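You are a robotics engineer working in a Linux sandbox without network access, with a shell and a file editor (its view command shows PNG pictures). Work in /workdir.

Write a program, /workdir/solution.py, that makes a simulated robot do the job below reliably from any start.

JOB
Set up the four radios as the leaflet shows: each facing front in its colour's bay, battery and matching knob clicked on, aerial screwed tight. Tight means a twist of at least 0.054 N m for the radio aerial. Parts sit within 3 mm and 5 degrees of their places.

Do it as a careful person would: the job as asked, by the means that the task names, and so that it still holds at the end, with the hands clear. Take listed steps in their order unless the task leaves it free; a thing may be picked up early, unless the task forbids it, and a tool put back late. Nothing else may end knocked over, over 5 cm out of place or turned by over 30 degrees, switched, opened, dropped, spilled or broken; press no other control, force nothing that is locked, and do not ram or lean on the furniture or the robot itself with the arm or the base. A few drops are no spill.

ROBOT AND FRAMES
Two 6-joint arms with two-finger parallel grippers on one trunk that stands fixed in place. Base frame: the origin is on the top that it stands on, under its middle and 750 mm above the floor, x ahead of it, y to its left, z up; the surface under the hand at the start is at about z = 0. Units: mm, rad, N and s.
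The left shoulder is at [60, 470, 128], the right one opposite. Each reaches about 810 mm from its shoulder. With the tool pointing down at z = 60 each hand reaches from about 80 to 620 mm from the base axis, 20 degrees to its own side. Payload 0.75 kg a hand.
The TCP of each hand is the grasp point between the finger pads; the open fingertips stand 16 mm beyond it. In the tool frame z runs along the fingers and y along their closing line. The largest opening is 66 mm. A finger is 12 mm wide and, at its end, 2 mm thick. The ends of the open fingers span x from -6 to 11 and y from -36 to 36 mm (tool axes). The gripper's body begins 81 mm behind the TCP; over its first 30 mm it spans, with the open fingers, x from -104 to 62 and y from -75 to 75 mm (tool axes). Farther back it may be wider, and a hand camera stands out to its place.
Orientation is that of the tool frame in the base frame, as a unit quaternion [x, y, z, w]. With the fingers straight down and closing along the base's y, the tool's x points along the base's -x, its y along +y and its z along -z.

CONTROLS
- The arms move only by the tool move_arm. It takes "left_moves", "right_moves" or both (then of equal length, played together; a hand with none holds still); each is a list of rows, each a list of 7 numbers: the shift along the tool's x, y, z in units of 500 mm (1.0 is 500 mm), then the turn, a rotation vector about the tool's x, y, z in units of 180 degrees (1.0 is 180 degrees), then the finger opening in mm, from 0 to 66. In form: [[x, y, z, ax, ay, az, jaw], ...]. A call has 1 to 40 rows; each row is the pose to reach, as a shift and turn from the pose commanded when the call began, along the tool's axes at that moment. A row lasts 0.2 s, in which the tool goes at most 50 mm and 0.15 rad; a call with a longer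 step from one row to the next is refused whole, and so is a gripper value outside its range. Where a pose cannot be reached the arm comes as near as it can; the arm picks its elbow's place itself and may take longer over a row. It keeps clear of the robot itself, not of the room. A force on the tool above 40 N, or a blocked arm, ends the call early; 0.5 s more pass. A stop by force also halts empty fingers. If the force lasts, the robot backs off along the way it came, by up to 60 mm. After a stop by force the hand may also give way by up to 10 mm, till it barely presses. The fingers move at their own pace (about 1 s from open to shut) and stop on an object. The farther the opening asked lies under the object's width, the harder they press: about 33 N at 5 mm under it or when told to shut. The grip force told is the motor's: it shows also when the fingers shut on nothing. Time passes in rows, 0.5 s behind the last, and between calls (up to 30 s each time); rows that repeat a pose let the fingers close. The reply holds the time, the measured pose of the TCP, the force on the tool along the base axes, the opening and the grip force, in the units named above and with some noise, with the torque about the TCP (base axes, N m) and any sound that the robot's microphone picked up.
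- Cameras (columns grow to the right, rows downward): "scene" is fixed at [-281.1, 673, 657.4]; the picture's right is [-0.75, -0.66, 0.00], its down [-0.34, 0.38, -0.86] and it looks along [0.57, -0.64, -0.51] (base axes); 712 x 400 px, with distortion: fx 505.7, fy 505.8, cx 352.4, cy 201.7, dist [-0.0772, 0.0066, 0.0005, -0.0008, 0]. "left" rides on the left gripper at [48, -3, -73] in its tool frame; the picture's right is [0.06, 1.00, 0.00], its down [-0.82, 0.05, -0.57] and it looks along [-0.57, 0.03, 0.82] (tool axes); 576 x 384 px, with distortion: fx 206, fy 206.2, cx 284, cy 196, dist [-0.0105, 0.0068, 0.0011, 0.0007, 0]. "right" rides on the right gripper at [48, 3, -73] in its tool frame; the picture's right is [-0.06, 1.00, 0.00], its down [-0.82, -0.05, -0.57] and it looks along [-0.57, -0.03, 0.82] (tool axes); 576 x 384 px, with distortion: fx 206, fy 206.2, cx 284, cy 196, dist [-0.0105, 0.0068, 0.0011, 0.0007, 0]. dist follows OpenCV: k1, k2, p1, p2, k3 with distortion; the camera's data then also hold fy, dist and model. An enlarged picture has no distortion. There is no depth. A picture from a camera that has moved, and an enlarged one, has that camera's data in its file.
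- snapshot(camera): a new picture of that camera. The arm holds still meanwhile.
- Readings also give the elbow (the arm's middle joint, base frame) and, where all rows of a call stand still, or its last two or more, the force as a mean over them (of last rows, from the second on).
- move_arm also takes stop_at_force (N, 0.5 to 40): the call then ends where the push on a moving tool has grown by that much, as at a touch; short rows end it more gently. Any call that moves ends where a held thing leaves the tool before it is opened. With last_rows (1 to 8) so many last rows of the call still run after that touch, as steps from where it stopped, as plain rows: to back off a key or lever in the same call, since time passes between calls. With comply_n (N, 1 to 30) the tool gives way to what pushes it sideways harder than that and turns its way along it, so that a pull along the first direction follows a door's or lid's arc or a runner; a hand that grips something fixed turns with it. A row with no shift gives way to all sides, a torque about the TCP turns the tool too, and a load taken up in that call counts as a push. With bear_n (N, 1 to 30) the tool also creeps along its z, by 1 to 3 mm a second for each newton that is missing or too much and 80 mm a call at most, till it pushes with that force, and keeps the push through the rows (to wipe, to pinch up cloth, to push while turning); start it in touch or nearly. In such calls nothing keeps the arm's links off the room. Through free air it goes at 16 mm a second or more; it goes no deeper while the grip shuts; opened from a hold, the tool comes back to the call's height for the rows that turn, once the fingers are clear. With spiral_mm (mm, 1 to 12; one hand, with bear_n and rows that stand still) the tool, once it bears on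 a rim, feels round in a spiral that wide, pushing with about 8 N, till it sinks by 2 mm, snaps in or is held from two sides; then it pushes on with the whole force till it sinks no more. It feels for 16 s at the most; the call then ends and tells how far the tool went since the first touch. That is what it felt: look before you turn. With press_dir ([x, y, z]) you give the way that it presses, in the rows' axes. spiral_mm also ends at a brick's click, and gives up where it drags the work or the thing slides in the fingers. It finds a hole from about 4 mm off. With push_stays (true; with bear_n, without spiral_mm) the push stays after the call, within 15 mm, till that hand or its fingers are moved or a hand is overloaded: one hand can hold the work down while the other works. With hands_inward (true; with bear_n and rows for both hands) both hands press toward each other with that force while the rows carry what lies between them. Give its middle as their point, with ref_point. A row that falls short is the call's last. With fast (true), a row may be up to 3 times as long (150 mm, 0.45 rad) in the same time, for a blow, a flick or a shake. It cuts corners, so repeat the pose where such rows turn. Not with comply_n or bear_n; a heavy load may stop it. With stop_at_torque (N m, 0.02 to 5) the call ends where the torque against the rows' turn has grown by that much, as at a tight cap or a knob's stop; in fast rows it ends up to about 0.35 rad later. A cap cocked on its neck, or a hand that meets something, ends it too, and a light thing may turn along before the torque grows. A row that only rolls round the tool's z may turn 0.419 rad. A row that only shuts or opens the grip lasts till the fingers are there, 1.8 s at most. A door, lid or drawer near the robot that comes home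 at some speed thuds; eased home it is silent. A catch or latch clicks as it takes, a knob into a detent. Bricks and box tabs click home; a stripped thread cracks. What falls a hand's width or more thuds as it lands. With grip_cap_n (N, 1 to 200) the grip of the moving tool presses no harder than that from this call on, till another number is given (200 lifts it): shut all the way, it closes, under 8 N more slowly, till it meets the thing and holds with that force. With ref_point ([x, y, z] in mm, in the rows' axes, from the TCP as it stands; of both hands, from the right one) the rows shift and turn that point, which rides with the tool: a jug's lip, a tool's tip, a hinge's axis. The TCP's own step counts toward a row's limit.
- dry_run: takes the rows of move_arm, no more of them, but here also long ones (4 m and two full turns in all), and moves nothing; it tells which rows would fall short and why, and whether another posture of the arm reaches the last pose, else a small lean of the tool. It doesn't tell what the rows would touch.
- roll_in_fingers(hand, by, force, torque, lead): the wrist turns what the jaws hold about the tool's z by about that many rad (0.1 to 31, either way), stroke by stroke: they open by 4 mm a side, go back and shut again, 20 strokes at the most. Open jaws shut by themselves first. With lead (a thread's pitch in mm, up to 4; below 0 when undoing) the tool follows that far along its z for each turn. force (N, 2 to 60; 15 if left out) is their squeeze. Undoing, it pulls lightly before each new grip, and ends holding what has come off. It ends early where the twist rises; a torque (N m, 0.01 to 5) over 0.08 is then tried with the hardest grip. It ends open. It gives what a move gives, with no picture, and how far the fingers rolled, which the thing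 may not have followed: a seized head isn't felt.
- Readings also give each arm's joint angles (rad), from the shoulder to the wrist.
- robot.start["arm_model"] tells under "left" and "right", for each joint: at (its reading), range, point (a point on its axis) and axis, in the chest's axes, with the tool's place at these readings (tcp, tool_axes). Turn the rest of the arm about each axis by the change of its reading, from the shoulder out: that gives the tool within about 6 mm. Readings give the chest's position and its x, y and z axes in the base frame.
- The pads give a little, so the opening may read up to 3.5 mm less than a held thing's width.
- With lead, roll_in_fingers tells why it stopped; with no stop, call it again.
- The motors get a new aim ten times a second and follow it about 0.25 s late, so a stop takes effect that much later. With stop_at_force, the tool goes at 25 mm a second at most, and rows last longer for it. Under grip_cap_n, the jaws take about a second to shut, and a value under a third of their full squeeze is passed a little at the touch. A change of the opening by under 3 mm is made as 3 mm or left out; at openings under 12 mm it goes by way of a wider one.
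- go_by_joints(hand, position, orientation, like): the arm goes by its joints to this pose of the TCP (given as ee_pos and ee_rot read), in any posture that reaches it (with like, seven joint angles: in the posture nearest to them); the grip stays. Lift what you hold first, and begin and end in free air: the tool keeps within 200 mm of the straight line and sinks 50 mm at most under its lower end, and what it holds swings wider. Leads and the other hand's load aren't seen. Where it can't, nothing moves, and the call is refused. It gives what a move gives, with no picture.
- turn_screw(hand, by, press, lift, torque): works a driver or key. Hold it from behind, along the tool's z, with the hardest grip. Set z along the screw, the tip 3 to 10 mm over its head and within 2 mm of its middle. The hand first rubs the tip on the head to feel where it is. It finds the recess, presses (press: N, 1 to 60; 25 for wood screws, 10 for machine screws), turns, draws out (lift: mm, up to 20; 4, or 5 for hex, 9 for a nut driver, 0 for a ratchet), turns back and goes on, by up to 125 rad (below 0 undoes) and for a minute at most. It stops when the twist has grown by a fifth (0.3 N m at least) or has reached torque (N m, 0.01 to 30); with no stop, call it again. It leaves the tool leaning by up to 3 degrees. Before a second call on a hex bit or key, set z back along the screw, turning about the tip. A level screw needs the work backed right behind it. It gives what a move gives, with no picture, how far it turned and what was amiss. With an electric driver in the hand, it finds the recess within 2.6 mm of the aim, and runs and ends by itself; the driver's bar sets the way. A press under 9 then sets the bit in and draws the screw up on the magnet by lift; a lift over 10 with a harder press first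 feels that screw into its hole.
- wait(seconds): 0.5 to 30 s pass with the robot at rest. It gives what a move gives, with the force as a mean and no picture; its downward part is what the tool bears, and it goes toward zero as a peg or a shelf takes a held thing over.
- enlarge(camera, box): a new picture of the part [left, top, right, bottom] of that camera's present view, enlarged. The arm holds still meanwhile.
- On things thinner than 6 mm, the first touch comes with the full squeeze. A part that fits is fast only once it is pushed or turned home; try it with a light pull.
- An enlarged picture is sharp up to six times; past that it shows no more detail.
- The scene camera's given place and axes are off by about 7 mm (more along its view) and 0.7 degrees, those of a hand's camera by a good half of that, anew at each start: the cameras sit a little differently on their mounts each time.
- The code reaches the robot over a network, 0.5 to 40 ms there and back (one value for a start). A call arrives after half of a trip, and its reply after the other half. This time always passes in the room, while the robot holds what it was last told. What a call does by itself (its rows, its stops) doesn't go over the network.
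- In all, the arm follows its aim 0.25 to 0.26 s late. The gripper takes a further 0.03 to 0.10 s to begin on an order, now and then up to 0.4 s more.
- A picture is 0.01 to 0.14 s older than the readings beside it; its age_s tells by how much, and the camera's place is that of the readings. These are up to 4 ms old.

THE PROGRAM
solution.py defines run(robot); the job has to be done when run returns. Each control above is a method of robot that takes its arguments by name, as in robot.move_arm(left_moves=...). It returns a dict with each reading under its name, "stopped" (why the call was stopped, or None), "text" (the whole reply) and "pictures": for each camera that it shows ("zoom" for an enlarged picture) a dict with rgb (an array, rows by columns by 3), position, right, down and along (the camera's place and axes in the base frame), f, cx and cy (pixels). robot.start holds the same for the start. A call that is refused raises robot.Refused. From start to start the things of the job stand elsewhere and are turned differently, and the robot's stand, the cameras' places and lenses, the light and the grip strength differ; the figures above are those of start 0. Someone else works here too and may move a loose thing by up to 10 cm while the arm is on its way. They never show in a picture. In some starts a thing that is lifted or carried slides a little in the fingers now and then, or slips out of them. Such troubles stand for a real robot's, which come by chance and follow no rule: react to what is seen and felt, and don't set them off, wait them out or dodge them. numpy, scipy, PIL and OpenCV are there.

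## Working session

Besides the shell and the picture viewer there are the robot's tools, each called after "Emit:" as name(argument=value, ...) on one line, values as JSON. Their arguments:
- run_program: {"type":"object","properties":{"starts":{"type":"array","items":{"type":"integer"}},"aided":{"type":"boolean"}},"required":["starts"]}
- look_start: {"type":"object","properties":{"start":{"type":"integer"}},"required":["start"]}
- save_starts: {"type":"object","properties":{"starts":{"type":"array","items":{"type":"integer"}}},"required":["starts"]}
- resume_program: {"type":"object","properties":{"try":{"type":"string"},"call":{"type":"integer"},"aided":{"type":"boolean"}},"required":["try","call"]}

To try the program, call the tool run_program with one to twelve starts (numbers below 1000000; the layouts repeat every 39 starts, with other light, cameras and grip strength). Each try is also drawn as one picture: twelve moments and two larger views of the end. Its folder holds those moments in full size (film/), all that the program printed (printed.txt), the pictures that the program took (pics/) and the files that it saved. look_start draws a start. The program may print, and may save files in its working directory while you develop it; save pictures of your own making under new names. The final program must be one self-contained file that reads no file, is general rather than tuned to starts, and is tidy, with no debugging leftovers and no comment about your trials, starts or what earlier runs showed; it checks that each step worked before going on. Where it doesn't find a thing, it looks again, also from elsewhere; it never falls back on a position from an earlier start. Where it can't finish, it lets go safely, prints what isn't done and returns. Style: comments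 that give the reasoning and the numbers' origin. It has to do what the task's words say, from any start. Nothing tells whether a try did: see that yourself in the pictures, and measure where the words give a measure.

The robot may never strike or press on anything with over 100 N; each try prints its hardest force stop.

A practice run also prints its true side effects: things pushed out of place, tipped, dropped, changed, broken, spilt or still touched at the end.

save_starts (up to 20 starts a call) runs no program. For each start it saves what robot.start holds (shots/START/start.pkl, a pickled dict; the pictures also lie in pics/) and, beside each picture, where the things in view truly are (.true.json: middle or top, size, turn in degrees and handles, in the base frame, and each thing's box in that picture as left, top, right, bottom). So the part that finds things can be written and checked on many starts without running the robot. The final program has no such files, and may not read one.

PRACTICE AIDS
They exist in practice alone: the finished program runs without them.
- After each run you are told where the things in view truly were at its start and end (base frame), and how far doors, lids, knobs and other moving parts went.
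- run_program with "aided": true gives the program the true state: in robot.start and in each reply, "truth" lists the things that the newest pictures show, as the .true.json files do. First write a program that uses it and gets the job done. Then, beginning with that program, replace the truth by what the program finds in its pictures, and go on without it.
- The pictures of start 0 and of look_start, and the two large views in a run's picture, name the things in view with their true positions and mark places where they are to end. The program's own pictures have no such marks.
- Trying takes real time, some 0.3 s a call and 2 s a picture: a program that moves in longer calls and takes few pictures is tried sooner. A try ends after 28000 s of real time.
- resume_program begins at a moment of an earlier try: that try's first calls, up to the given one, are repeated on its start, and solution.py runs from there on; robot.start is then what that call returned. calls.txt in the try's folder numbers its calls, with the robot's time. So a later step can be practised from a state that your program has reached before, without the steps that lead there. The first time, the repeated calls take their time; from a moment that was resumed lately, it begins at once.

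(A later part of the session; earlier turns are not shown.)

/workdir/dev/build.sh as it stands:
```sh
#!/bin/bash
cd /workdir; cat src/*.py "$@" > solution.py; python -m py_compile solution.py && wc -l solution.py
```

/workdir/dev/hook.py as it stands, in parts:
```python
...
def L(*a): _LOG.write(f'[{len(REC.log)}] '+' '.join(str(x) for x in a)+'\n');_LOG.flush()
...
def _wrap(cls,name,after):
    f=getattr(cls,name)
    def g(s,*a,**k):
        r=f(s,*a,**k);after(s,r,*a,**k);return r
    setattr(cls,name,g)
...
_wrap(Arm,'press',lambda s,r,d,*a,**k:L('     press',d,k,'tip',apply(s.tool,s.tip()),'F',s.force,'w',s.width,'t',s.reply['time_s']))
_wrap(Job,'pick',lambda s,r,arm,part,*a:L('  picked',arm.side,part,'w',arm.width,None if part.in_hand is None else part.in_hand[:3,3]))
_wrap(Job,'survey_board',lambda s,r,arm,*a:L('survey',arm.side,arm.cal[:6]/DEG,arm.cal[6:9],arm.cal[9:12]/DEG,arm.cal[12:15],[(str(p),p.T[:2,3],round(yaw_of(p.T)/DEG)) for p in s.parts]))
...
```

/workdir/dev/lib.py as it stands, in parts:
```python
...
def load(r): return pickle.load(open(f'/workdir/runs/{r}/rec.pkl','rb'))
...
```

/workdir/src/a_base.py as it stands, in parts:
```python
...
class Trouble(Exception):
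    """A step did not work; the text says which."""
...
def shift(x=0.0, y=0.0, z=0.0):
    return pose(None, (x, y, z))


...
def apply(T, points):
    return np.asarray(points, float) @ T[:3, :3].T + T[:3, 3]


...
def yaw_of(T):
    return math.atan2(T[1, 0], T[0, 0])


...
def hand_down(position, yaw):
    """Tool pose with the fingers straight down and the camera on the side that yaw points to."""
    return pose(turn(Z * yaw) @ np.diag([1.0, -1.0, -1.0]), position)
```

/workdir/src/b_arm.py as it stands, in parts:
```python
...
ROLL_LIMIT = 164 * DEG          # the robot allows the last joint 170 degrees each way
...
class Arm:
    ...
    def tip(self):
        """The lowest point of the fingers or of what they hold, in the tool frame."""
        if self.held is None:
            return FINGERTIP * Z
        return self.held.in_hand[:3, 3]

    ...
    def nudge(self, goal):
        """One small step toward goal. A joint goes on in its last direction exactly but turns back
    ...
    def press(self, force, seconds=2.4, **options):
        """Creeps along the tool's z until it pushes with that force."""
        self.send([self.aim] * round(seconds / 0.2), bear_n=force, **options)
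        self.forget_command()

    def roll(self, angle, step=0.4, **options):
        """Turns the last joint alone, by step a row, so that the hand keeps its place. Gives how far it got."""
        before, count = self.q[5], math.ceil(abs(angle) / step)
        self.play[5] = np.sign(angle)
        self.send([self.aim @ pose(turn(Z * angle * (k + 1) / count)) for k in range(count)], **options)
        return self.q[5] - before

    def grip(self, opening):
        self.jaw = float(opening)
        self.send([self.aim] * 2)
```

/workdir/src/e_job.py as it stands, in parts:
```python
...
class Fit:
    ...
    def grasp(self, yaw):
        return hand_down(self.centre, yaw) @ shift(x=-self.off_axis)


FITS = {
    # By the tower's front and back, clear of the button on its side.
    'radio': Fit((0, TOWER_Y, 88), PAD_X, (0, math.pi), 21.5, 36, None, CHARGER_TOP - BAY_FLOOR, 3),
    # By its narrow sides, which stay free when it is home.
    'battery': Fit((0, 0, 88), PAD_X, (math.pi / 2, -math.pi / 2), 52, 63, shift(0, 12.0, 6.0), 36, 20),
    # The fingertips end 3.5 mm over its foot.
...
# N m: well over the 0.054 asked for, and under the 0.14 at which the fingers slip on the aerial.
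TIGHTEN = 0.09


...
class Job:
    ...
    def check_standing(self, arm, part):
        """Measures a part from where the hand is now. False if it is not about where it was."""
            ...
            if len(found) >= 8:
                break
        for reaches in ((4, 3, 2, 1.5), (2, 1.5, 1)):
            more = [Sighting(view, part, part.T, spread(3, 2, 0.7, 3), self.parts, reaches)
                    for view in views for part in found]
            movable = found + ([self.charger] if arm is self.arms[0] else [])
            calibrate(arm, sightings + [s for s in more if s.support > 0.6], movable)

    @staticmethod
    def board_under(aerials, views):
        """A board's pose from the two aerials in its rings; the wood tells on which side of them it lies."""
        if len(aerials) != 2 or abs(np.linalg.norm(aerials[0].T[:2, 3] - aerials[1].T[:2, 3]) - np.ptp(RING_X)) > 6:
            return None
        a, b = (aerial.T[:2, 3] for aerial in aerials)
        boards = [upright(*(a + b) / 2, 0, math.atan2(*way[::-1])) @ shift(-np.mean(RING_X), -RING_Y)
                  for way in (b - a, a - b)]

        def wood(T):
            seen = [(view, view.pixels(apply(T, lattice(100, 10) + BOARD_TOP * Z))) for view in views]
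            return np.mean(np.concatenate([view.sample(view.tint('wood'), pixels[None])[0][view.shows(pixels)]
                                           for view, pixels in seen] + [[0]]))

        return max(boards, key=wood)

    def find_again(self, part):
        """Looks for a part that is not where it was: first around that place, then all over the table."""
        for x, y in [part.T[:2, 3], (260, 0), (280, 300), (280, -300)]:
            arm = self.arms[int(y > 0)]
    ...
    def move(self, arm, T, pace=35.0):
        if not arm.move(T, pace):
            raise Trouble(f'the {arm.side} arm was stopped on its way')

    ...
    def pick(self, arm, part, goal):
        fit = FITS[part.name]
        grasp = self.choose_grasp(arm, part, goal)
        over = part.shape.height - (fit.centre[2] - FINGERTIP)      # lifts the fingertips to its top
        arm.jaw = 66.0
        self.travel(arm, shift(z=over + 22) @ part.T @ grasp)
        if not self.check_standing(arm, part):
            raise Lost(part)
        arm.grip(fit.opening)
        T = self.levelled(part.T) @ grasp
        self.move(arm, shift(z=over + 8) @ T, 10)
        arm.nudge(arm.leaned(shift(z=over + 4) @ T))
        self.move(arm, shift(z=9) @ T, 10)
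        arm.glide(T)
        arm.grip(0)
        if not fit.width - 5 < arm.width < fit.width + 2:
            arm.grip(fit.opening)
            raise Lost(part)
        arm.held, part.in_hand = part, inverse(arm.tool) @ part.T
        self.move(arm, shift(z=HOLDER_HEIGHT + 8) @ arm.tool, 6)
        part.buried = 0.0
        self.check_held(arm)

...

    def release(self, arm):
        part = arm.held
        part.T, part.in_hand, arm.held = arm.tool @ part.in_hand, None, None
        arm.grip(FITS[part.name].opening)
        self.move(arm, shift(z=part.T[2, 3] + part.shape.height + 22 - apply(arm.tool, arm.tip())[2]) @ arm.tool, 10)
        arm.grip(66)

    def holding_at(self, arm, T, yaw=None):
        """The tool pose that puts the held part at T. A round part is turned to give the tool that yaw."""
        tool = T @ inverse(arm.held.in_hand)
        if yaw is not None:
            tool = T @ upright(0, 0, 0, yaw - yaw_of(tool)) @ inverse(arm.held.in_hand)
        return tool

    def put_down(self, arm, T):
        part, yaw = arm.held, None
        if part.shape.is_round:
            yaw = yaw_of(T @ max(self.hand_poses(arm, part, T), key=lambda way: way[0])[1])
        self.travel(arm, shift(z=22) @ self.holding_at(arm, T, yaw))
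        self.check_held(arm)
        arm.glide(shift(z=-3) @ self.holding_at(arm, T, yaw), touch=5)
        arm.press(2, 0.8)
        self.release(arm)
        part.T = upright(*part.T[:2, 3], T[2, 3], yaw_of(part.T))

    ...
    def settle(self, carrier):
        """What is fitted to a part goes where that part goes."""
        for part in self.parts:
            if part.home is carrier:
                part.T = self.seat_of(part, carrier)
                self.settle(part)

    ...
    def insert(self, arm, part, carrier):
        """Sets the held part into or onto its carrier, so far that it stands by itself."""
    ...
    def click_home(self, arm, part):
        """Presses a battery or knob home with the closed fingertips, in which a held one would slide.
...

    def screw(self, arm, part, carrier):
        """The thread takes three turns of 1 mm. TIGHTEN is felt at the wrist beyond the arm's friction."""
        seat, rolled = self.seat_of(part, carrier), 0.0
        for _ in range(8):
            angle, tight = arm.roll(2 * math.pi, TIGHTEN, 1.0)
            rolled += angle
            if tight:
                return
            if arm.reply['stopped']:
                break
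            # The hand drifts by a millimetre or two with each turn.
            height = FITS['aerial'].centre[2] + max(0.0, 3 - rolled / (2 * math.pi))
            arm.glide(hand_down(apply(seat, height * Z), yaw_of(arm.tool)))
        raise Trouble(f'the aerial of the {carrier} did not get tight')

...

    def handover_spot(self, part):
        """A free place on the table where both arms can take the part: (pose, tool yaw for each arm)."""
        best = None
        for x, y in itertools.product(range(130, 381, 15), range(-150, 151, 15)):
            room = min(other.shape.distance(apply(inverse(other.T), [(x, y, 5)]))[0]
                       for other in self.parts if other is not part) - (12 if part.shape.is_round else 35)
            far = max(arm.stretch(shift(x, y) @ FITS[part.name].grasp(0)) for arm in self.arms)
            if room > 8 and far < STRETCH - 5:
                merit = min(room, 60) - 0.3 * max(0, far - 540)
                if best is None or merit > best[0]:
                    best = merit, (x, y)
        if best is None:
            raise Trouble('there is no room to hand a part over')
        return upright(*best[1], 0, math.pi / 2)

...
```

```bash
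cd /workdir; python - <<'E'
import pickle,glob
for r in sorted(glob.glob('runs/0[0-2]*')):
    try: st,log,notes=pickle.load(open(r+'/rec.pkl','rb'))
    except Exception as e: continue
    g={s:max([x[2].get(s+'_grasp_force',0) for x in log]+[0]) for s in('left','right')}
    print(r,g)
E
python - <<'E'
p='/workdir/src/e_job.py';s=open(p).read()
a=s.index("    def screw(self, arm, part, carrier):");b=s.index("    def handover_spot(self, part):")
s=s[:a]+'''    def screw(self, arm, part):
        """Stroke by stroke, until the twist stops the wrist and a fresh grip gets no farther."""
        turned, stopped = 0.0, False
        for _ in range(12):
            angle = arm.roll(ROLL_LIMIT - arm.q[5], 0.3 if turned < THREAD / 2 else 0.15, stop_at_torque=TIGHTEN)
            turned += angle
            if stopped and arm.reply['stopped'] and angle < 0.5:
                break
            stopped = bool(arm.reply['stopped'])
            arm.grip(22)        # 4 mm a side: the fingertips pass between the aerial and the knob
            if arm.q[5] > ROLL_LIMIT - 1:
                arm.roll(-ROLL_LIMIT - arm.q[5])
            arm.nudge(hand_down(apply(part.T, FITS['aerial'].centre + Z), yaw_of(arm.tool)))
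            arm.grip(0)
            if not FITS['aerial'].fills(arm.width):
                raise Trouble(f'the aerial of the {part.home} cannot be gripped again')
        else:
            raise Trouble(f'the aerial of the {part.home} does not get tight')
        if turned < THREAD - math.pi:
            raise Trouble(f'the aerial of the {part.home} jams in its thread')

    def fit_on(self, arm, part, carrier):
        arm.clicked = False
        self.insert(arm, part, carrier)
        if part.name == 'battery':
            # Let go half way, it would lean and jam. Its rails take 9 N and its catch up to 14 N.
            for force in (16, 20, 24):
                if not arm.clicked:
                    arm.press(force)
        self.hand_off(arm)
        part.home = carrier
        self.settle(carrier)
        if part.name == 'aerial':
            self.screw(arm, part)
        self.withdraw(arm, part)
        if part.name in ('battery', 'knob'):
            if not arm.clicked:
                self.click_home(arm, part)
        elif not self.check_standing(arm, part):
            raise Trouble(f'the {part} is not in its place')

'''+s[b:]
a=s.index("    def release(self, arm):");b=s.index("    def holding_at(")
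s=s[:a]+'''    @staticmethod
    def hand_off(arm):
        """From now on the held part counts as standing where it is."""
        part = arm.held
        part.T, part.in_hand, arm.held = arm.tool @ part.in_hand, None, None

    def withdraw(self, arm, part):
        arm.grip(FITS[part.name].opening)
        self.move(arm, shift(z=part.T[2, 3] + part.shape.height + 22 - apply(arm.tool, arm.tip())[2]) @ arm.tool, 10)
        arm.grip(66)

'''+s[b:]
s=s.replace("        self.release(arm)\n        part.T = upright","        self.hand_off(arm)\n        self.withdraw(arm, part)\n        part.T = upright")
s=s.replace('''        return hand_down(self.centre, yaw) @ shift(x=-self.off_axis)
''','''        return hand_down(self.centre, yaw) @ shift(x=-self.off_axis)

    def fills(self, opening):
        """Is this what shut fingers read on the part? The pads give by up to 3.5 mm."""
        return self.width - 5 < opening < self.width + 2
''')
s=s.replace("if not fit.width - 5 < arm.width < fit.width + 2:","if not fit.fills(arm.width):")
s=s.replace("TIGHTEN = 0.09\n","TIGHTEN = 0.08\nTHREAD = 6 * math.pi    # the aerial seats after three turns\n")
open(p,'w').write(s)
p='/workdir/dev/hook.py';s=open(p).read()
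s=s.replace("_wrap(Job,'pick'","_wrap(Arm,'roll',lambda s,r,a,*b,**k:L('     roll',round(a,2),'->',round(r,2),'F',s.force,'Tq',s.reply[s.side+'_wrist_torque'][2],'w',s.width,'g',s.reply[s.side+'_grasp_force']) if a>0 else 0)\n_wrap(Job,'pick'",1)
open(p,'w').write(s)
E
cd /workdir; dev/build.sh dev/hook.py
```

```text
runs/009_start10 {'left': 0.2, 'right': 0.2}
runs/009_start6 {'left': 0.2, 'right': 0.2}
runs/010_start6 {'left': 0.2, 'right': 0.2}
runs/011_start0 {'left': 33.6, 'right': 33.6}
runs/012_start0 {'left': 33.8, 'right': 0.2}
runs/013_start0 {'left': 33.3, 'right': 0.2}
runs/014_start0 {'left': 33.6, 'right': 0.1}
runs/015_start0 {'left': 33.8, 'right': 0.2}
runs/016_start0 {'left': 33.3, 'right': 0.1}
runs/017_start0 {'left': 0, 'right': 0}
runs/018_start0 {'left': 0.1, 'right': 0.2}
runs/019_start0 {'left': 24.5, 'right': 0.2}
runs/020_start0 {'left': 33.6, 'right': 33.7}
runs/020_start1 {'left': 33.6, 'right': 33.7}
runs/020_start2 {'left': 28.7, 'right': 28.7}
runs/020_start3 {'left': 28.8, 'right': 28.6}
runs/021_start1 {'left': 0.2, 'right': 0.2}
runs/022_start1 {'left': 0.3, 'right': 33.7}
1500 solution.py
```

Emit:
run_program(starts=[0,2,4,5,6,7], aided=true)

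```text
start 0: the program ran to its end; ended at 1008 s after 798 calls; force stops 0; side effects: crew radios aerial2 is still touched; picture: runs/023_start0/film.png
truly, at the start (base frame, mm): radio charger middle [258.0, -42.0, 17.0], turned -96.0 degrees; red crew radio middle [368.0, -425.0, 63.0], turned -90.0 degrees; yellow crew radio middle [364.0, 319.0, 63.0], turned -90.0 degrees; green crew radio middle [383.0, -301.0, 63.0], turned -149.0 degrees; blue crew radio middle [376.0, 210.0, 63.0], turned -2.0 degrees; radio battery middle [298.0, -425.0, 55.0], turned -90.0 degrees; red channel knob middle [220.0, 292.0, 18.0], turned -90.0 degrees; radio aerial middle [224.0, -396.0, 40.0], turned -90.0 degrees; yellow channel knob middle [220.0, 172.0, 18.0], turned -90.0 degrees; radio battery middle [298.0, -305.0, 55.0], turned -90.0 degrees; green channel knob middle [222.0, -428.0, 18.0], turned -59.0 degrees; radio aerial middle [224.0, -276.0, 40.0], turned -90.0 degrees; radio battery middle [294.0, 199.0, 55.0], turned -90.0 degrees; blue channel knob middle [224.0, -332.0, 18.0], turned -90.0 degrees; radio aerial middle [220.0, 228.0, 40.0], turned -90.0 degrees; crew radio parts board middle [296.0, -365.0, 12.0], turned -90.0 degrees
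truly, at the end (base frame, mm): radio charger middle [258.0, -42.0, 17.0], turned -96.0 degrees; red crew radio middle [285.0, 72.0, 66.0], turned -97.0 degrees; yellow crew radio middle [276.0, -5.0, 66.0], turned -96.0 degrees; green crew radio middle [267.0, -82.0, 66.0], turned -96.0 degrees; blue crew radio middle [259.0, -160.0, 66.0], turned -95.0 degrees; radio battery middle [270.0, -161.0, 64.0], turned -96.0 degrees; red channel knob middle [274.0, 60.0, 119.0], turned -54.0 degrees; radio aerial middle [260.0, -69.0, 141.0], turned -105.0 degrees; radio battery middle [296.0, 72.0, 64.0], turned -97.0 degrees; yellow channel knob middle [266.0, -18.0, 119.0], turned 36.0 degrees; radio aerial middle [277.0, 86.0, 144.0], turned 78.0 degrees; radio battery middle [279.0, -83.0, 64.0], turned -96.0 degrees; green channel knob middle [257.0, -95.0, 119.0], turned -139.0 degrees; radio aerial middle [251.0, -147.0, 141.0], turned -105.0 degrees; radio battery middle [288.0, -6.0, 64.0], turned -96.0 degrees; blue channel knob middle [249.0, -172.0, 119.0], turned -141.0 degrees
~~^^^^^^^^^^^^^^^^^^^^^^
  File "solution.py", line 1344, in fit_on
    self.screw(arm, part)
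    ~~~~~~~~~~^^^^^^^^^^^
  File "solution.py", line 1328, in screw
    raise Trouble(f'the aerial of the {part.home} does not get tight')
<run_path>.Trouble: the aerial of the red radio does not get tight

start 2: the program ran to its end; ended at 440 s after 339 calls; force stops 0; side effects: none; picture: runs/023_start2/film.png
truly, at the start (base frame, mm): radio charger middle [246.0, -14.0, 17.0], turned -11.0 degrees; red crew radio middle [367.0, -422.0, 63.0], turned -90.0 degrees; yellow crew radio middle [343.0, 304.0, 63.0], turned 0.0 degrees; green crew radio middle [350.0, -299.0, 63.0], turned 12.0 degrees; blue crew radio middle [329.0, 194.0, 63.0], turned -94.0 degrees; radio battery middle [297.0, -422.0, 55.0], turned -90.0 degrees; red channel knob middle [192.0, 296.0, 18.0], turned -94.0 degrees; radio aerial middle [223.0, -394.0, 40.0], turned -90.0 degrees; radio battery middle [267.0, 319.0, 55.0], turned -94.0 degrees; yellow channel knob middle [184.0, 176.0, 18.0], turned -94.0 degrees; radio aerial middle [196.0, 352.0, 40.0], turned -94.0 degrees; radio battery middle [297.0, -302.0, 55.0], turned -90.0 degrees; green channel knob middle [241.0, -458.0, 18.0], turned 115.0 degrees; radio battery middle [259.0, 199.0, 55.0], turned -94.0 degrees; blue channel knob middle [227.0, -344.0, 18.0], turned 37.0 degrees; radio aerial middle [188.0, 232.0, 40.0], turned -94.0 degrees
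truly, at the end (base frame, mm): radio charger middle [246.0, -14.0, 17.0], turned -11.0 degrees; red crew radio middle [133.0, 22.0, 66.0], turned -11.0 degrees; yellow crew radio middle [210.0, 7.0, 66.0], turned -11.0 degrees; green crew radio middle [287.0, -7.0, 66.0], turned -11.0 degrees; blue crew radio middle [363.0, -22.0, 66.0], turned -11.0 degrees; radio battery middle [366.0, -11.0, 79.0], turned -10.0 degrees; red channel knob middle [192.0, 296.0, 18.0], turned -94.0 degrees; radio aerial middle [223.0, -394.0, 40.0], turned -90.0 degrees; radio battery middle [267.0, 319.0, 55.0], turned -94.0 degrees; yellow channel knob middle [184.0, 176.0, 18.0], turned -94.0 degrees; radio aerial middle [196.0, 352.0, 40.0], turned -94.0 degrees; radio battery middle [289.0, 4.0, 64.0], turned -11.0 degrees; green channel knob middle [241.0, -458.0, 18.0], turned 115.0 degrees; radio aerial middle [223.0, -274.0, 40.0], turned -90.0 degrees; radio battery middle [259.0, 199.0, 55.0], turned -94.0 degrees; blue channel knob middle [227.0, -344.0, 18.0], turned 37.0 degrees
^^^^^^^^^^^^^^^^^^^^^^^^^^^^^^^^^^^^^^^^^^
  File "solution.py", line 1127, in travel
    self.move(arm, above)
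    ~~~~~~~~~^^^^^^^^^^^^
  File "solution.py", line 1109, in move
    raise Trouble(f'the {arm.side} arm was stopped on its way')
<run_path>.Trouble: the right arm was stopped on its way

start 4: the program ran to its end; ended at 318 s after 227 calls; force stops 0; side effects: none; picture: runs/023_start4/film.png
truly, at the start (base frame, mm): radio charger middle [260.0, -6.0, 17.0], turned -109.0 degrees; red crew radio middle [367.0, -372.0, 63.0], turned -90.0 degrees; yellow crew radio middle [374.0, 371.0, 63.0], turned -87.0 degrees; green crew radio middle [367.0, -252.0, 63.0], turned -90.0 degrees; blue crew radio middle [379.0, 251.0, 63.0], turned -87.0 degrees; radio battery middle [297.0, -372.0, 55.0], turned -90.0 degrees; red channel knob middle [231.0, 337.0, 18.0], turned -87.0 degrees; radio aerial middle [223.0, -344.0, 40.0], turned -90.0 degrees; radio battery middle [303.0, 368.0, 55.0], turned -87.0 degrees; yellow channel knob middle [251.0, 218.0, 18.0], turned -118.0 degrees; radio aerial middle [228.0, 393.0, 40.0], turned -87.0 degrees; radio battery middle [297.0, -252.0, 55.0], turned -90.0 degrees; green channel knob middle [223.0, -400.0, 18.0], turned -90.0 degrees; radio aerial middle [223.0, -224.0, 40.0], turned -90.0 degrees; radio battery middle [309.0, 248.0, 55.0], turned -87.0 degrees; blue channel knob middle [223.0, -280.0, 18.0], turned -90.0 degrees
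truly, at the end (base frame, mm): radio charger middle [260.0, -6.0, 17.0], turned -109.0 degrees; red crew radio middle [311.0, 100.0, 66.0], turned -109.0 degrees; yellow crew radio middle [285.0, 26.0, 66.0], turned -109.0 degrees; green crew radio middle [260.0, -47.0, 66.0], turned -109.0 degrees; blue crew radio middle [125.0, 48.0, 54.0], turned 90.0 degrees; radio battery middle [297.0, -372.0, 55.0], turned -90.0 degrees; red channel knob middle [231.0, 337.0, 18.0], turned -87.0 degrees; radio aerial middle [223.0, -344.0, 40.0], turned -90.0 degrees; radio battery middle [303.0, 368.0, 55.0], turned -87.0 degrees; yellow channel knob middle [251.0, 218.0, 18.0], turned -118.0 degrees; radio aerial middle [228.0, 393.0, 40.0], turned -87.0 degrees; radio battery middle [297.0, -252.0, 55.0], turned -90.0 degrees; green channel knob middle [223.0, -400.0, 18.0], turned -90.0 degrees; radio aerial middle [223.0, -224.0, 40.0], turned -90.0 degrees; radio battery middle [309.0, 248.0, 55.0], turned -87.0 degrees; blue channel knob middle [223.0, -280.0, 18.0], turned -90.0 degrees
, line 1463, in g
    r=f(s,*a,**k);after(s,r,*a,**k);return r
  File "solution.py", line 1169, in pick
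    grasp = self.choose_grasp(arm, part, goal)
  File "solution.py", line 1164, in choose_grasp
    raise Trouble(f'the {part} is out of reach')
<run_path>.Trouble: the blue radio is out of reach

start 5: the program ran to its end; ended at 261 s after 197 calls; force stops 0; side effects: none; picture: runs/023_start5/film.png
truly, at the start (base frame, mm): radio charger middle [270.0, 2.0, 17.0], turned -114.0 degrees; red crew radio middle [351.0, -381.0, 63.0], turned 56.0 degrees; yellow crew radio middle [354.0, 369.0, 63.0], turned 129.0 degrees; green crew radio middle [352.0, -251.0, 63.0], turned -128.0 degrees; blue crew radio middle [380.0, 271.0, 63.0], turned -36.0 degrees; radio battery middle [297.0, -372.0, 55.0], turned -90.0 degrees; red channel knob middle [235.0, 370.0, 18.0], turned -173.0 degrees; radio aerial middle [223.0, -344.0, 40.0], turned -90.0 degrees; radio battery middle [297.0, 372.0, 55.0], turned -90.0 degrees; yellow channel knob middle [223.0, 224.0, 18.0], turned -90.0 degrees; radio aerial middle [223.0, 400.0, 40.0], turned -90.0 degrees; radio battery middle [297.0, -252.0, 55.0], turned -90.0 degrees; green channel knob middle [223.0, -400.0, 18.0], turned -90.0 degrees; radio aerial middle [223.0, -224.0, 40.0], turned -90.0 degrees; radio battery middle [297.0, 252.0, 55.0], turned -90.0 degrees; blue channel knob middle [223.0, -280.0, 18.0], turned -90.0 degrees
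truly, at the end (base frame, mm): radio charger middle [270.0, 2.0, 17.0], turned -114.0 degrees; red crew radio middle [330.0, 103.0, 66.0], turned -114.0 degrees; yellow crew radio middle [299.0, 31.0, 66.0], turned -114.0 degrees; green crew radio middle [266.0, -40.0, 66.0], turned -114.0 degrees; blue crew radio middle [380.0, 271.0, 63.0], turned -36.0 degrees; radio battery middle [297.0, -372.0, 55.0], turned -90.0 degrees; red channel knob middle [235.0, 370.0, 18.0], turned -173.0 degrees; radio aerial middle [223.0, -344.0, 40.0], turned -90.0 degrees; radio battery middle [297.0, 372.0, 55.0], turned -90.0 degrees; yellow channel knob middle [223.0, 224.0, 18.0], turned -90.0 degrees; radio aerial middle [223.0, 400.0, 40.0], turned -90.0 degrees; radio battery middle [297.0, -252.0, 55.0], turned -90.0 degrees; green channel knob middle [223.0, -400.0, 18.0], turned -90.0 degrees; radio aerial middle [223.0, -224.0, 40.0], turned -90.0 degrees; radio battery middle [297.0, 252.0, 55.0], turned -90.0 degrees; blue channel knob middle [223.0, -280.0, 18.0], turned -90.0 degrees
, line 1463, in g
    r=f(s,*a,**k);after(s,r,*a,**k);return r
  File "solution.py", line 1169, in pick
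    grasp = self.choose_grasp(arm, part, goal)
  File "solution.py", line 1164, in choose_grasp
    raise Trouble(f'the {part} is out of reach')
<run_path>.Trouble: the blue radio is out of reach

start 6: the program ran to its end; ended at 86 s after 48 calls; force stops 0; side effects: none; picture: runs/023_start6/film.png
truly, at the start (base frame, mm): radio charger middle [234.0, 45.0, 17.0], turned -32.0 degrees; red crew radio middle [355.0, -311.0, 63.0], turned 73.0 degrees; yellow crew radio middle [353.0, 408.0, 63.0], turned 2.0 degrees; green crew radio middle [372.0, -204.0, 63.0], turned -91.0 degrees; blue crew radio middle [358.0, 299.0, 63.0], turned -88.0 degrees; radio battery middle [299.0, -322.0, 55.0], turned -91.0 degrees; red channel knob middle [210.0, 385.0, 18.0], turned -88.0 degrees; radio aerial middle [226.0, -292.0, 40.0], turned -91.0 degrees; radio battery middle [283.0, 416.0, 55.0], turned -88.0 degrees; yellow channel knob middle [205.0, 275.0, 18.0], turned 19.0 degrees; radio aerial middle [208.0, 441.0, 40.0], turned -88.0 degrees; radio battery middle [302.0, -202.0, 55.0], turned -91.0 degrees; green channel knob middle [225.0, -348.0, 18.0], turned -91.0 degrees; radio aerial middle [229.0, -172.0, 40.0], turned -91.0 degrees; radio battery middle [287.0, 296.0, 55.0], turned -88.0 degrees; blue channel knob middle [235.0, -209.0, 18.0], turned -2.0 degrees
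truly, at the end (base frame, mm): radio charger middle [234.0, 45.0, 17.0], turned -32.0 degrees; red crew radio middle [355.0, -311.0, 63.0], turned 73.0 degrees; yellow crew radio middle [353.0, 408.0, 63.0], turned 2.0 degrees; green crew radio middle [372.0, -204.0, 63.0], turned -91.0 degrees; blue crew radio middle [358.0, 299.0, 63.0], turned -88.0 degrees; radio battery middle [299.0, -322.0, 55.0], turned -91.0 degrees; radio aerial middle [226.0, -292.0, 40.0], turned -91.0 degrees; radio battery middle [283.0, 416.0, 55.0], turned -88.0 degrees; radio battery middle [302.0, -202.0, 55.0], turned -91.0 degrees; green channel knob middle [225.0, -348.0, 18.0], turned -91.0 degrees; radio aerial middle [229.0, -172.0, 40.0], turned -91.0 degrees; radio battery middle [287.0, 296.0, 55.0], turned -88.0 degrees; blue channel knob middle [235.0, -209.0, 18.0], turned -2.0 degrees; crew radio parts board middle [299.0, -262.0, 12.0], turned -91.0 degrees; crew radio leaflet middle [535.0, 50.0, 133.0], turned -90.0 degrees; crew radio parts board middle [283.0, 356.0, 12.0], turned -88.0 degrees
self.travel(arm, T)
    ~~~~~~~~~~~^^^^^^^^
  File "solution.py", line 1127, in travel
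    self.move(arm, above)
    ~~~~~~~~~^^^^^^^^^^^^
  File "solution.py", line 1109, in move
    raise Trouble(f'the {arm.side} arm was stopped on its way')
<run_path>.Trouble: the left arm was stopped on its way

start 7: the program ran to its end; ended at 537 s after 391 calls; force stops 0; side effects: crew radios battery2 is still touched; picture: runs/023_start7/film.png
truly, at the start (base frame, mm): radio charger middle [258.0, 0.0, 17.0], turned 97.0 degrees; red crew radio middle [367.0, -372.0, 63.0], turned -90.0 degrees; yellow crew radio middle [367.0, 372.0, 63.0], turned -90.0 degrees; green crew radio middle [367.0, -252.0, 63.0], turned -90.0 degrees; blue crew radio middle [367.0, 252.0, 63.0], turned -90.0 degrees; radio battery middle [297.0, -372.0, 55.0], turned -90.0 degrees; red channel knob middle [223.0, 344.0, 18.0], turned -90.0 degrees; radio aerial middle [223.0, -344.0, 40.0], turned -90.0 degrees; radio battery middle [297.0, 372.0, 55.0], turned -90.0 degrees; yellow channel knob middle [223.0, 224.0, 18.0], turned -90.0 degrees; radio aerial middle [223.0, 400.0, 40.0], turned -90.0 degrees; radio battery middle [297.0, -252.0, 55.0], turned -90.0 degrees; green channel knob middle [223.0, -400.0, 18.0], turned -90.0 degrees; radio aerial middle [223.0, -224.0, 40.0], turned -90.0 degrees; radio battery middle [297.0, 252.0, 55.0], turned -90.0 degrees; blue channel knob middle [223.0, -280.0, 18.0], turned -90.0 degrees
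truly, at the end (base frame, mm): radio charger middle [259.0, 0.0, 17.0], turned 97.0 degrees; red crew radio middle [259.0, -118.0, 66.0], turned 97.0 degrees; yellow crew radio middle [250.0, -40.0, 66.0], turned 97.0 degrees; green crew radio middle [244.0, 40.0, 90.0], turned 99.0 degrees; blue crew radio middle [231.0, 114.0, 66.0], turned 97.0 degrees; radio battery middle [238.0, -42.0, 64.0], turned 97.0 degrees; red channel knob middle [223.0, 344.0, 18.0], turned -90.0 degrees; radio aerial middle [223.0, -344.0, 40.0], turned -90.0 degrees; radio battery middle [233.0, 38.0, 111.0], turned -81.0 degrees; yellow channel knob middle [223.0, 224.0, 18.0], turned -90.0 degrees; radio aerial middle [223.0, 400.0, 40.0], turned -90.0 degrees; radio battery middle [248.0, -120.0, 64.0], turned 97.0 degrees; green channel knob middle [223.0, -400.0, 18.0], turned -90.0 degrees; radio aerial middle [223.0, -224.0, 40.0], turned -90.0 degrees; radio battery middle [297.0, 252.0, 55.0], turned -90.0 degrees; blue channel knob middle [223.0, -280.0, 18.0], turned -90.0 degrees
t, carrier)
    ~~~~~~~~~~~~~~~~~~^^^^^^^^^^^^^^^^^^^^
  File "solution.py", line 1463, in g
    r=f(s,*a,**k);after(s,r,*a,**k);return r
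  File "solution.py", line 1231, in check_carrier
    raise Trouble(f'the {carrier} is not where it was')
<run_path>.Trouble: the green radio is not where it was
```

```bash
cd /workdir; for s in 0 2 4 5 6 7; do echo "== $s"; grep -E '!!|\*\*|FOUND' runs/023_start$s/log.txt | grep -v -E 'heard: snap.\]$|torque grew|spiral' | cut -c1-260 | head -20; done; echo; tail -62 runs/023_start0/log.txt | head -45 | cut -c1-200
```

```text
== 0
[426]   !! move_arm ['the left tool went since the first touch: [0.0, 0.1, -6.2]', 'stopped in row 3 (left hand): it sank and bears again, or is held from two sides; the commanded pose is now the measured one']
[463]   !! move_arm ['the right tool went since the first touch: [1.2, -0.3, -8.6]', 'heard: snap', 'stopped in row 3 (right hand): it sank and bears again, or is held from two sides; the commanded pose is now the measured one']
[755]   !! move_arm ['left hand out of reach, approached as far as the arm can: row 8 (row 8: joint 6 at its end (1 is at the shoulder); short by 2.0 mm and 0.244 rad)']
[759]   !! move_arm ['left hand out of reach, approached as far as the arm can: row 1 (row 1: joint 6 at its end (1 is at the shoulder); short by 0.0 mm and 0.297 rad)']
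[763]   !! move_arm ['left hand out of reach, approached as far as the arm can: row 1 (row 1: joint 6 at its end (1 is at the shoulder); short by 1.0 mm and 0.297 rad)']
[767]   !! move_arm ['left hand out of reach, approached as far as the arm can: row 1 (row 1: joint 6 at its end (1 is at the shoulder); short by 1.0 mm and 0.279 rad)']
[771]   !! move_arm ['left hand out of reach, approached as far as the arm can: row 1 (row 1: joint 6 at its end (1 is at the shoulder); short by 1.0 mm and 0.297 rad)']
[775]   !! move_arm ['left hand out of reach, approached as far as the arm can: row 1 (row 1: joint 6 at its end (1 is at the shoulder); short by 1.0 mm and 0.297 rad)']
[779]   !! move_arm ['left hand out of reach, approached as far as the arm can: row 1 (row 1: joint 6 at its end (1 is at the shoulder); short by 1.0 mm and 0.297 rad)']
[783]   !! move_arm ['left hand out of reach, approached as far as the arm can: row 1 (row 1: joint 6 at its end (1 is at the shoulder); short by 2.0 mm and 0.279 rad)']
[787]   !! move_arm ['left hand out of reach, approached as far as the arm can: row 1 (row 1: joint 6 at its end (1 is at the shoulder); short by 1.0 mm and 0.297 rad)']
[791]   !! move_arm ['left hand out of reach, approached as far as the arm can: row 1 (row 1: joint 6 at its end (1 is at the shoulder); short by 1.0 mm and 0.297 rad)']
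[795]   !! move_arm ['left hand out of reach, approached as far as the arm can: row 1 (row 1: joint 6 at its end (1 is at the shoulder); short by 1.0 mm and 0.297 rad)']
== 2
[86]   !! move_arm ['the right tool went since the first touch: [-0.1, 0.9, -19.1]', 'stopped in row 3 (right hand): it sank and bears again, or is held from two sides; the commanded pose is now the measured one']
[271]   !! move_arm ['the right tool went since the first touch: [0.0, -0.1, -6.5]', 'stopped in row 3 (right hand): it sank and bears again, or is held from two sides; the commanded pose is now the measured one']
[328]   !! move_arm ['the right tool went since the first touch: [0.3, -0.2, -19.5]', 'stopped in row 3 (right hand): it sank and bears again, or is held from two sides; the commanded pose is now the measured one']
[338]   ** MOVED blue crew radio [364. -22.  66.] -> [363. -22.  79.] -11.0 0
[339]   !! move_arm ['stopped in row 9 (right hand): the held thing left the tool; the commanded pose is now the measured one']
[339]   ** MOVED blue crew radio [363. -22.  79.] -> [363. -22.  66.] -11.0 0
== 4
    r=f(s,*a,**k);after(s,r,*a,**k);return r
== 5
    r=f(s,*a,**k);after(s,r,*a,**k);return r
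== 6
[48]   !! move_arm ["left hand out of reach, approached as far as the arm can: row 10 (row 10: the arm can't take that pose from this posture; short by 6.0 mm and 0.087 rad)"]
== 7
[198]   !! move_arm ['the left tool went since the first touch: [0.0, 0.2, -1.6]']
[211]   !! move_arm ['the left tool went since the first touch: [-0.9, 1.5, -1.5]']
[223]   !! move_arm ['the left tool went since the first touch: [0.2, -1.2, -1.9]']
[238]   !! move_arm ['the left tool went since the first touch: [-0.1, -1.6, -1.0]']
[250]   !! move_arm ['the left tool went since the first touch: [6.8, 5.8, -2.4]']
[263]   !! move_arm ['the left tool went since the first touch: [0.1, -0.9, -20.5]', 'stopped in row 3 (left hand): it sank and bears again, or is held from two sides; the commanded pose is now the measured one']
[384]   !! move_arm ['the left tool went since the first touch: [-1.3, 0.6, -12.9]', 'stopped in row 3 (left hand): it sank and bears again, or is held from two sides; the commanded pose is now the measured one']
[388]   ** MOVED green crew radio [240.  37.  66.] -> [240.  37.  90.] 97.0 1
[389]   ** MOVED green crew radio [240.  37.  90.] -> [243.  40.  90.] 99.0 2
    r=f(s,*a,**k);after(s,r,*a,**k);return r

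[713]      roll 5.73 -> 0.06 F [ 0.3 -1.2  0.8] Tq -0.08 w 12.4 g 32.5
[717]     sight 145 aerial  sup 0.93 n 107 d [ 0.9 -0.5 -0.4  0.  -0.2  0. ]
[717]   done aerial [ 0.9 -0.5 -0.4  0.  -0.2  0. ]
[717] install aerial red radio
[722]     sight 146 aerial  sup 0.83 n 75 d [ 1.5 -1.3  1.2  0.1 -0.1  0. ]
[729]     glide [-0.8  0.1 -0.4] [-0.1  0.3  0.1] [-0.5 -0.9  0.8]
[732]     sight 147 aerial held sup 0.83 n 59 d [ 0.9 -0.2  0.1 -0.   0.6 -0. ]
[732]   picked left aerial w 12.7 [ 0.6 -0.1 35.9]
[736]     sight 148 aerial held sup 0.81 n 58 d [ 0.  -0.   0.   0.1 -0.   0. ]
[737]     sight 149 red radio  sup 0.87 n 135 d [-0.1 -0.3  0.1  0.1  0.  -0.4]
[737]    rel [ 1.5  1.3 24.2  0.1  1.1]
[740]     glide [-0.2 -0.1 -2.8] [ 0.   0.3 -0.2] [ 2.5 -3.6  1.6]
[741]     sight 150 aerial held sup 0.83 n 58 d [ 0.   0.   0.   0.  -0.1  0. ]
[742]     sight 151 red radio  sup 0.88 n 127 d [ 0.1  0.2  0.   0.1 -0.1  0. ]
[742]    rel [-0.2  0.1 18.3  0.2 -0.2]
[748]     glide [ 0.   0.2 -1.3] [-0.2  0.2  0.2] [ 0.7 -0.1  7.2]
[749]     sight 152 aerial held sup 0.81 n 58 d [-0.1  0.1  0.   0.3  0.1  0. ]
[750]     sight 153 red radio  sup 0.95 n 111 d [-0.6 -0.  -0.1  0.3  0.2  0. ]
[750]    rel [0.5 0.4 2.9 0.1 0.5]
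[751]      roll 1.91 -> -1.89 F [-1.6  1.7  7.4] Tq 0.02 w 12.7 g 33.1
[755]   !! move_arm ['left hand out of reach, approached as far as the arm can: row 8 (row 8: joint 6 at its end (1 is at the shoulder); short by 2.0 mm and 0.244 rad)']
[755]      roll 3.82 -> -2.09 F [ 2.4 -3.8 -0.1] Tq -0.03 w 12.7 g 33.2
[759]   !! move_arm ['left hand out of reach, approached as far as the arm can: row 1 (row 1: joint 6 at its end (1 is at the shoulder); short by 0.0 mm and 0.297 rad)']
[759]      roll 5.92 -> 0.0 F [ 3.  -4.9  0.3] Tq 0.02 w 12.7 g 32.8
[763]   !! move_arm ['left hand out of reach, approached as far as the arm can: row 1 (row 1: joint 6 at its end (1 is at the shoulder); short by 1.0 mm and 0.297 rad)']
[763]      roll 5.92 -> -0.0 F [ 0.9  0.2 -0.3] Tq 0.03 w 12.7 g 33.2
[767]   !! move_arm ['left hand out of reach, approached as far as the arm can: row 1 (row 1: joint 6 at its end (1 is at the shoulder); short by 1.0 mm and 0.279 rad)']
[767]      roll 5.92 -> 0.0 F [-1.4  1.7 -0.2] Tq 0.0 w 12.7 g 33.3
[771]   !! move_arm ['left hand out of reach, approached as far as the arm can: row 1 (row 1: joint 6 at its end (1 is at the shoulder); short by 1.0 mm and 0.297 rad)']
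[771]      roll 5.93 -> 0.0 F [-0.9  1.   2. ] Tq -0.04 w 12.7 g 32.9
[775]   !! move_arm ['left hand out of reach, approached as far as the arm can: row 1 (row 1: joint 6 at its end (1 is at the shoulder); short by 1.0 mm and 0.297 rad)']
[775]      roll 5.92 -> -0.0 F [-0.9  3.3  0.2] Tq 0.0 w 12.7 g 32.5
[779]   !! move_arm ['left hand out of reach, approached as far as the arm can: row 1 (row 1: joint 6 at its end (1 is at the shoulder); short by 1.0 mm and 0.297 rad)']
[779]      roll 5.92 -> -0.0 F [ 1.9 -2.8  7.1] Tq 0.05 w 12.7 g 33.1
[783]   !! move_arm ['left hand out of reach, approached as far as the arm can: row 1 (row 1: joint 6 at its end (1 is at the shoulder); short by 2.0 mm and 0.279 rad)']
[783]      roll 5.92 -> -0.0 F [-0.2 -0.5  6.3] Tq 0.01 w 12.7 g 32.8
[787]   !! move_arm ['left hand out of reach, approached as far as the arm can: row 1 (row 1: joint 6 at its end (1 is at the shoulder); short by 1.0 mm and 0.297 rad)']
[787]      roll 5.92 -> -0.0 F [ 1.  -1.  -0.7] Tq 0.01 w 12.7 g 33.3
[791]   !! move_arm ['left hand out of reach, approached as far as the arm can: row 1 (row 1: joint 6 at its end (1 is at the shoulder); short by 1.0 mm and 0.297 rad)']
[791]      roll 5.92 -> 0.0 F [ 1.4 -1.6  0.2] Tq 0.0 w 12.7 g 32.9
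[795]   !! move_arm ['left hand out of reach, approached as far as the arm can: row 1 (row 1: joint 6 at its end (1 is at the shoulder); short by 1.0 mm and 0.297 rad)']
[795]      roll 5.92 -> -0.0 F [-0.8  0.7  0.3] Tq 0.01 w 12.7 g 33.3
[798] Traceback (most recent call last):
  File "solution.py", line 1489, in run
    try: JOB.run()
```

```bash
cd /workdir; python - <<'E'
import pickle,numpy as np
st,log,notes=pickle.load(open('runs/023_start0/rec.pkl','rb'))
for s in('left','right'): print(s,st['arm_model'][s]['axis'],st['arm_model'][s]['range'])
E
echo == 2; grep -v Traceback runs/023_start2/log.txt | grep -E '^\[3[0-9][0-9]\]' | cut -c1-220; echo == 7;  grep -E '^\[3[6-9][0-9]\]' runs/023_start7/log.txt | cut -c1-220
```

```text
left [[0.0, 0.0, -1.0], [-0.0029, 1.0, 0.0], [0.0, 0.0, 0.0], [-0.0029, 1.0, 0.0], [-0.9993, -0.0029, -0.0383], [-0.0028, 1.0, -0.0025], [0.0098, 0.0026, 0.9999]] [[-3.05433, 3.05433], [-1.81514, 1.22173], [0.0, 0.0], [0.03491, 3.10669], [-3.05433, 3.05433], [-1.8326, 2.19911], [-3.05433, 3.05433]]
right [[0.0, 0.0, 1.0], [-0.3485, 0.9373, 0.0], [0.0, 0.0, 0.0], [-0.3485, 0.9373, 0.0], [0.9362, 0.3481, 0.0484], [-0.3485, 0.9373, -0.0013], [-0.008, -0.0043, -1.0]] [[-3.05433, 3.05433], [-1.81514, 1.22173], [0.0, 0.0], [0.03491, 3.10669], [-3.05433, 3.05433], [-1.8326, 2.19911], [-3.05433, 3.05433]]
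== 2
[305]     glide [-0.2  0.5  0.3] [-0.1  0.2 -0. ] [0.6 0.1 2.3]
[308]     sight 64 battery held sup 0.82 n 137 d [ 0.7  0.9  0.6  0.5 -0.1  0.2]
[308]   picked right battery w 51.2 [ 3.1  0.4 86.9]
[313]     sight 65 battery held sup 0.79 n 137 d [-0.   0.   0.1  0.   0.  -0. ]
[314]     sight 66 blue radio  sup 1.00 n 40 d [-0.3 -0.6 -0.2  0.  -0.   0.1]
[314]    rel [  1.    5.  105.3   5.2  -2.5]
[316]     sight 67 battery held sup 0.85 n 137 d [ 0.1 -0.   0.  -0.  -0.   0. ]
[317]     sight 68 blue radio  sup 1.00 n 37 d [-0.2 -0.   0.   0.  -0.  -0.1]
[317]    rel [ 0.9  5.9 55.4  1.3 -0.3]
[320]     glide [ 0.5  0.6 -0.3] [ 0.7 -0.8 -0.5] [-4.7 -5.5 -3. ]
[321]     sight 69 battery held sup 0.85 n 137 d [-0.  0.  0.  0.  0.  0.]
[322]     sight 70 blue radio  sup 1.00 n 42 d [ 0.1  0.3 -0.2  0.  -0.   0.1]
[322]    rel [-0.4 -0.8 45.4 -0.8  0.7]
[327]     glide [-0.1 -0.4 -4.6] [ 1.1 -1.4  0.4] [0.7 0.  4.9]
[328]   !! move_arm ['the right tool went since the first touch: [0.3, -0.2, -19.5]', 'stopped in row 3 (right hand): it sank and bears again, or is held from two sides; the commanded pose is now the measured one']
[328]      press 6 {'spiral_mm': 2} tip [364.3  -7.3  33.7] F [-0.2  0.6  0.8] w 51.2 t 421.6
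[329]     sight 71 battery held sup 0.92 n 107 d [ 0.1  0.9 -0.2  0.7 -0.1  0.1]
[330]     sight 72 blue radio  sup 0.94 n 103 d [-0.3 -0.3  0.4 -0.2 -0.  -0.2]
[330]    rel [ 0.7  0.3 15.4 -1.1  1.4]
[331]      press 16 {} tip [364.8  -4.4  32.5] F [ 0.8  1.5 16.9] w 51.2 t 424.7
[332]      press 20 {} tip [365.5  -2.2  31.8] F [ 0.6  1.3 20.8] w 51.2 t 427.6
[333]      press 24 {} tip [366.6   0.9  30.8] F [-0.6  1.1 24.1] w 51.2 t 430.6
[338]   ** MOVED blue crew radio [364. -22.  66.] -> [363. -22.  79.] -11.0 0
[339]   !! move_arm ['stopped in row 9 (right hand): the held thing left the tool; the commanded pose is now the measured one']
[339]   ** MOVED blue crew radio [363. -22.  79.] -> [363. -22.  66.] -11.0 0
== 7
[362]     glide [ 0.4  0.  -0.1] [-0.4  0.3  0.2] [0.6 0.2 1.6]
[365]     sight 153 battery held sup 0.36 n 137 d [-1.1 -2.1  0.6 -1.6  1.3 -0.7]
[365]     sight 154 battery held sup 0.36 n 137 d [-1.3 -2.9 -3.2 -2.1  1.2 -0. ]
[365]     sight 155 battery held sup 0.32 n 136 d [-0.8 -3.9 -6.9 -3.   0.8 -0.1]
[365]     sight 156 battery held sup 0.50 n 133 d [-0.7  4.4 -6.4  4.   0.8  0.2]
[365]     sight 157 battery held sup 0.46 n 134 d [ -3.1  -5.8 -12.1  -5.    3.   -1.1]
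[365]     sight 158 battery held sup 0.46 n 108 d [ 0.  11.9  0.6 12.8 -0.9  0.8]
[365]     sight 159 battery held sup 0.21 n 102 d [ -0.  -17.   -0.4 -16.    0.3   0.2]
[365]     sight 160 battery held sup 0.44 n 72 d [ 0.3 29.  -3.  16.1  0.6  0. ]
[365]     sight 161 battery held sup 0.27 n 44 d [  0.1 -36.7  -0.4 -24.    0.5  -0.3]
[365]     sight 162 battery held sup 0.34 n 65 d [-0.1 43.5  6.4 24.7  0.3  0.3]
[365]   picked left battery w 51.2 [ 7.1 -1.9 93.6]
[369]     sight 163 battery held sup 0.48 n 139 d [-0.2  0.8 -0.3  1.   0.4 -0.4]
[369]     sight 164 battery held sup 0.64 n 137 d [ 0.1 -1.8 -9.8 -1.3 -0.1 -0.2]
[369]     sight 165 battery held sup 0.64 n 137 d [-0.3 -5.1 -9.3 -3.6  0.1 -0.3]
[369]     sight 166 battery held sup 0.49 n 120 d [ 1.1  3.3  8.2  3.7 -1.5  0.5]
[369]     sight 167 battery held sup 0.52 n 135 d [ -2.3 -11.2  -8.1  -7.9   1.5  -1.1]
[369]     sight 168 battery held sup 0.47 n 114 d [ 1.8  6.8  1.1  9.2 -1.7  0.5]
[369]     sight 169 battery held sup 0.34 n 115 d [ -0.4 -34.6   4.1 -15.8   0.1  -0.1]
[369]     sight 170 battery held sup 0.49 n 109 d [-1.3 19.4  2.7 17.2  1.3 -0.8]
[369]     sight 171 battery held sup 0.24 n 109 d [ -0.2 -44.6  13.2 -24.2  -0.4  -1.5]
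[369]     sight 172 battery held sup 0.38 n 86 d [-1.1 29.5  3.6 25.1  1.3 -1.4]
[370]     sight 173 green radio  sup 0.98 n 43 d [-0.3 -1.1  0.   0.   0.   0.1]
[370]    rel [ 0.6  5.8 89.7 -1.2 -0.7]
[372]     sight 174 battery held sup 0.58 n 137 d [-0.3  0.   0.1  0.   0.2 -0.1]
[373]     sight 175 green radio  sup 0.93 n 40 d [0.4 0.1 0.1 0.  0.  0. ]
[373]    rel [-1.   4.2 56.7 -0.1  0.3]
[377]     glide [-0.1 -0.4  0.5] [0.4 0.1 0. ] [ 0.9 -4.7  0.5]
[378]     sight 176 battery held sup 0.61 n 137 d [ 0.   0.   0.  -0.  -0.   0.1]
[379]     sight 177 green radio  sup 0.88 n 43 d [-0.2  0.   0.1  0.   0.   0.1]
[379]    rel [ 0.7 -0.  44.5 -0.1  0.4]
[383]     glide [ 0.2 -0.2 -3.8] [ 0.7 -0.1  0.1] [-1.3  1.5  7.6]
[384]   !! move_arm ['the left tool went since the first touch: [-1.3, 0.6, -12.9]', 'stopped in row 3 (left hand): it sank and bears again, or is held from two sides; the commanded pose is now the measured one']
[384]      press 6 {'spiral_mm': 2} tip [242.5  31.7  40.4] F [ 0.2 -1.6  3.5] w 51.2 t 531.6
[385]      press 6 {} tip [242.6  31.4  40.3] F [ 0.1 -0.4  7.2] w 51.2 t 534.6
[386]     sight 178 battery held sup 0.60 n 138 d [ 1.5  4.1  1.3  2.7 -0.9 -0.8]
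[387]     sight 179 green radio  sup 0.92 n 76 d [ 0.7 -0.1  0.1 -0.1  0.3 -0.1]
[387]    rel [-3.7  4.9 22.9  2.6  2.4]
[388]   ** MOVED green crew radio [240.  37.  66.] -> [240.  37.  90.] 97.0 1
[389]   ** MOVED green crew radio [240.  37.  90.] -> [243.  40.  90.] 99.0 2
[389]     glide [ 0.7  0.6 -2.1] [ 0.9 -0.5  0. ] [-1.6  4.6 -2.6]
[390]     sight 180 battery held sup 0.51 n 138 d [-0.2  0.6 -0.4  0.6  0.6 -0.6]
[390]     sight 181 battery held sup 0.51 n 138 d [-0.3  0.5 -0.4  0.6  0.6 -0.5]
[390]     sight 182 battery held sup 0.65 n 137 d [ 1.6 -7.9  1.1 -5.6 -0.9  0.6]
[390]     sight 183 battery held sup 0.48 n 139 d [ 0.7  3.6 -2.2  3.7 -0.3  0.3]
[390]     sight 184 battery held sup 0.29 n 133 d [ 1.7 -9.1 -2.4 -9.3 -1.  -0.9]
[390]     sight 185 battery held sup 0.46 n 106 d [ 0.6 18.9  2.4 12.9 -0.5  0.4]
[390]     sight 186 battery held sup 0.43 n 109 d [ -3.2 -21.    3.8 -14.6   2.   -1.4]
[390]     sight 187 battery held sup 0.51 n 105 d [ 0.5 19.6  1.7 14.  -0.4  0.4]
[390]     sight 188 battery held sup 0.24 n 62 d [  1.  -47.3   2.5 -23.8   0.5  -0.1]
[390]     sight 189 battery held sup 0.46 n 80 d [-0.3 32.8  6.5 23.7  0.3 -0.5]
[391]     sight 190 green radio  sup 0.36 n 45 d [ 3.1 -5.4  0.3 -0.  -0.  -1.9]
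[391] Traceback (most recent call last):
```

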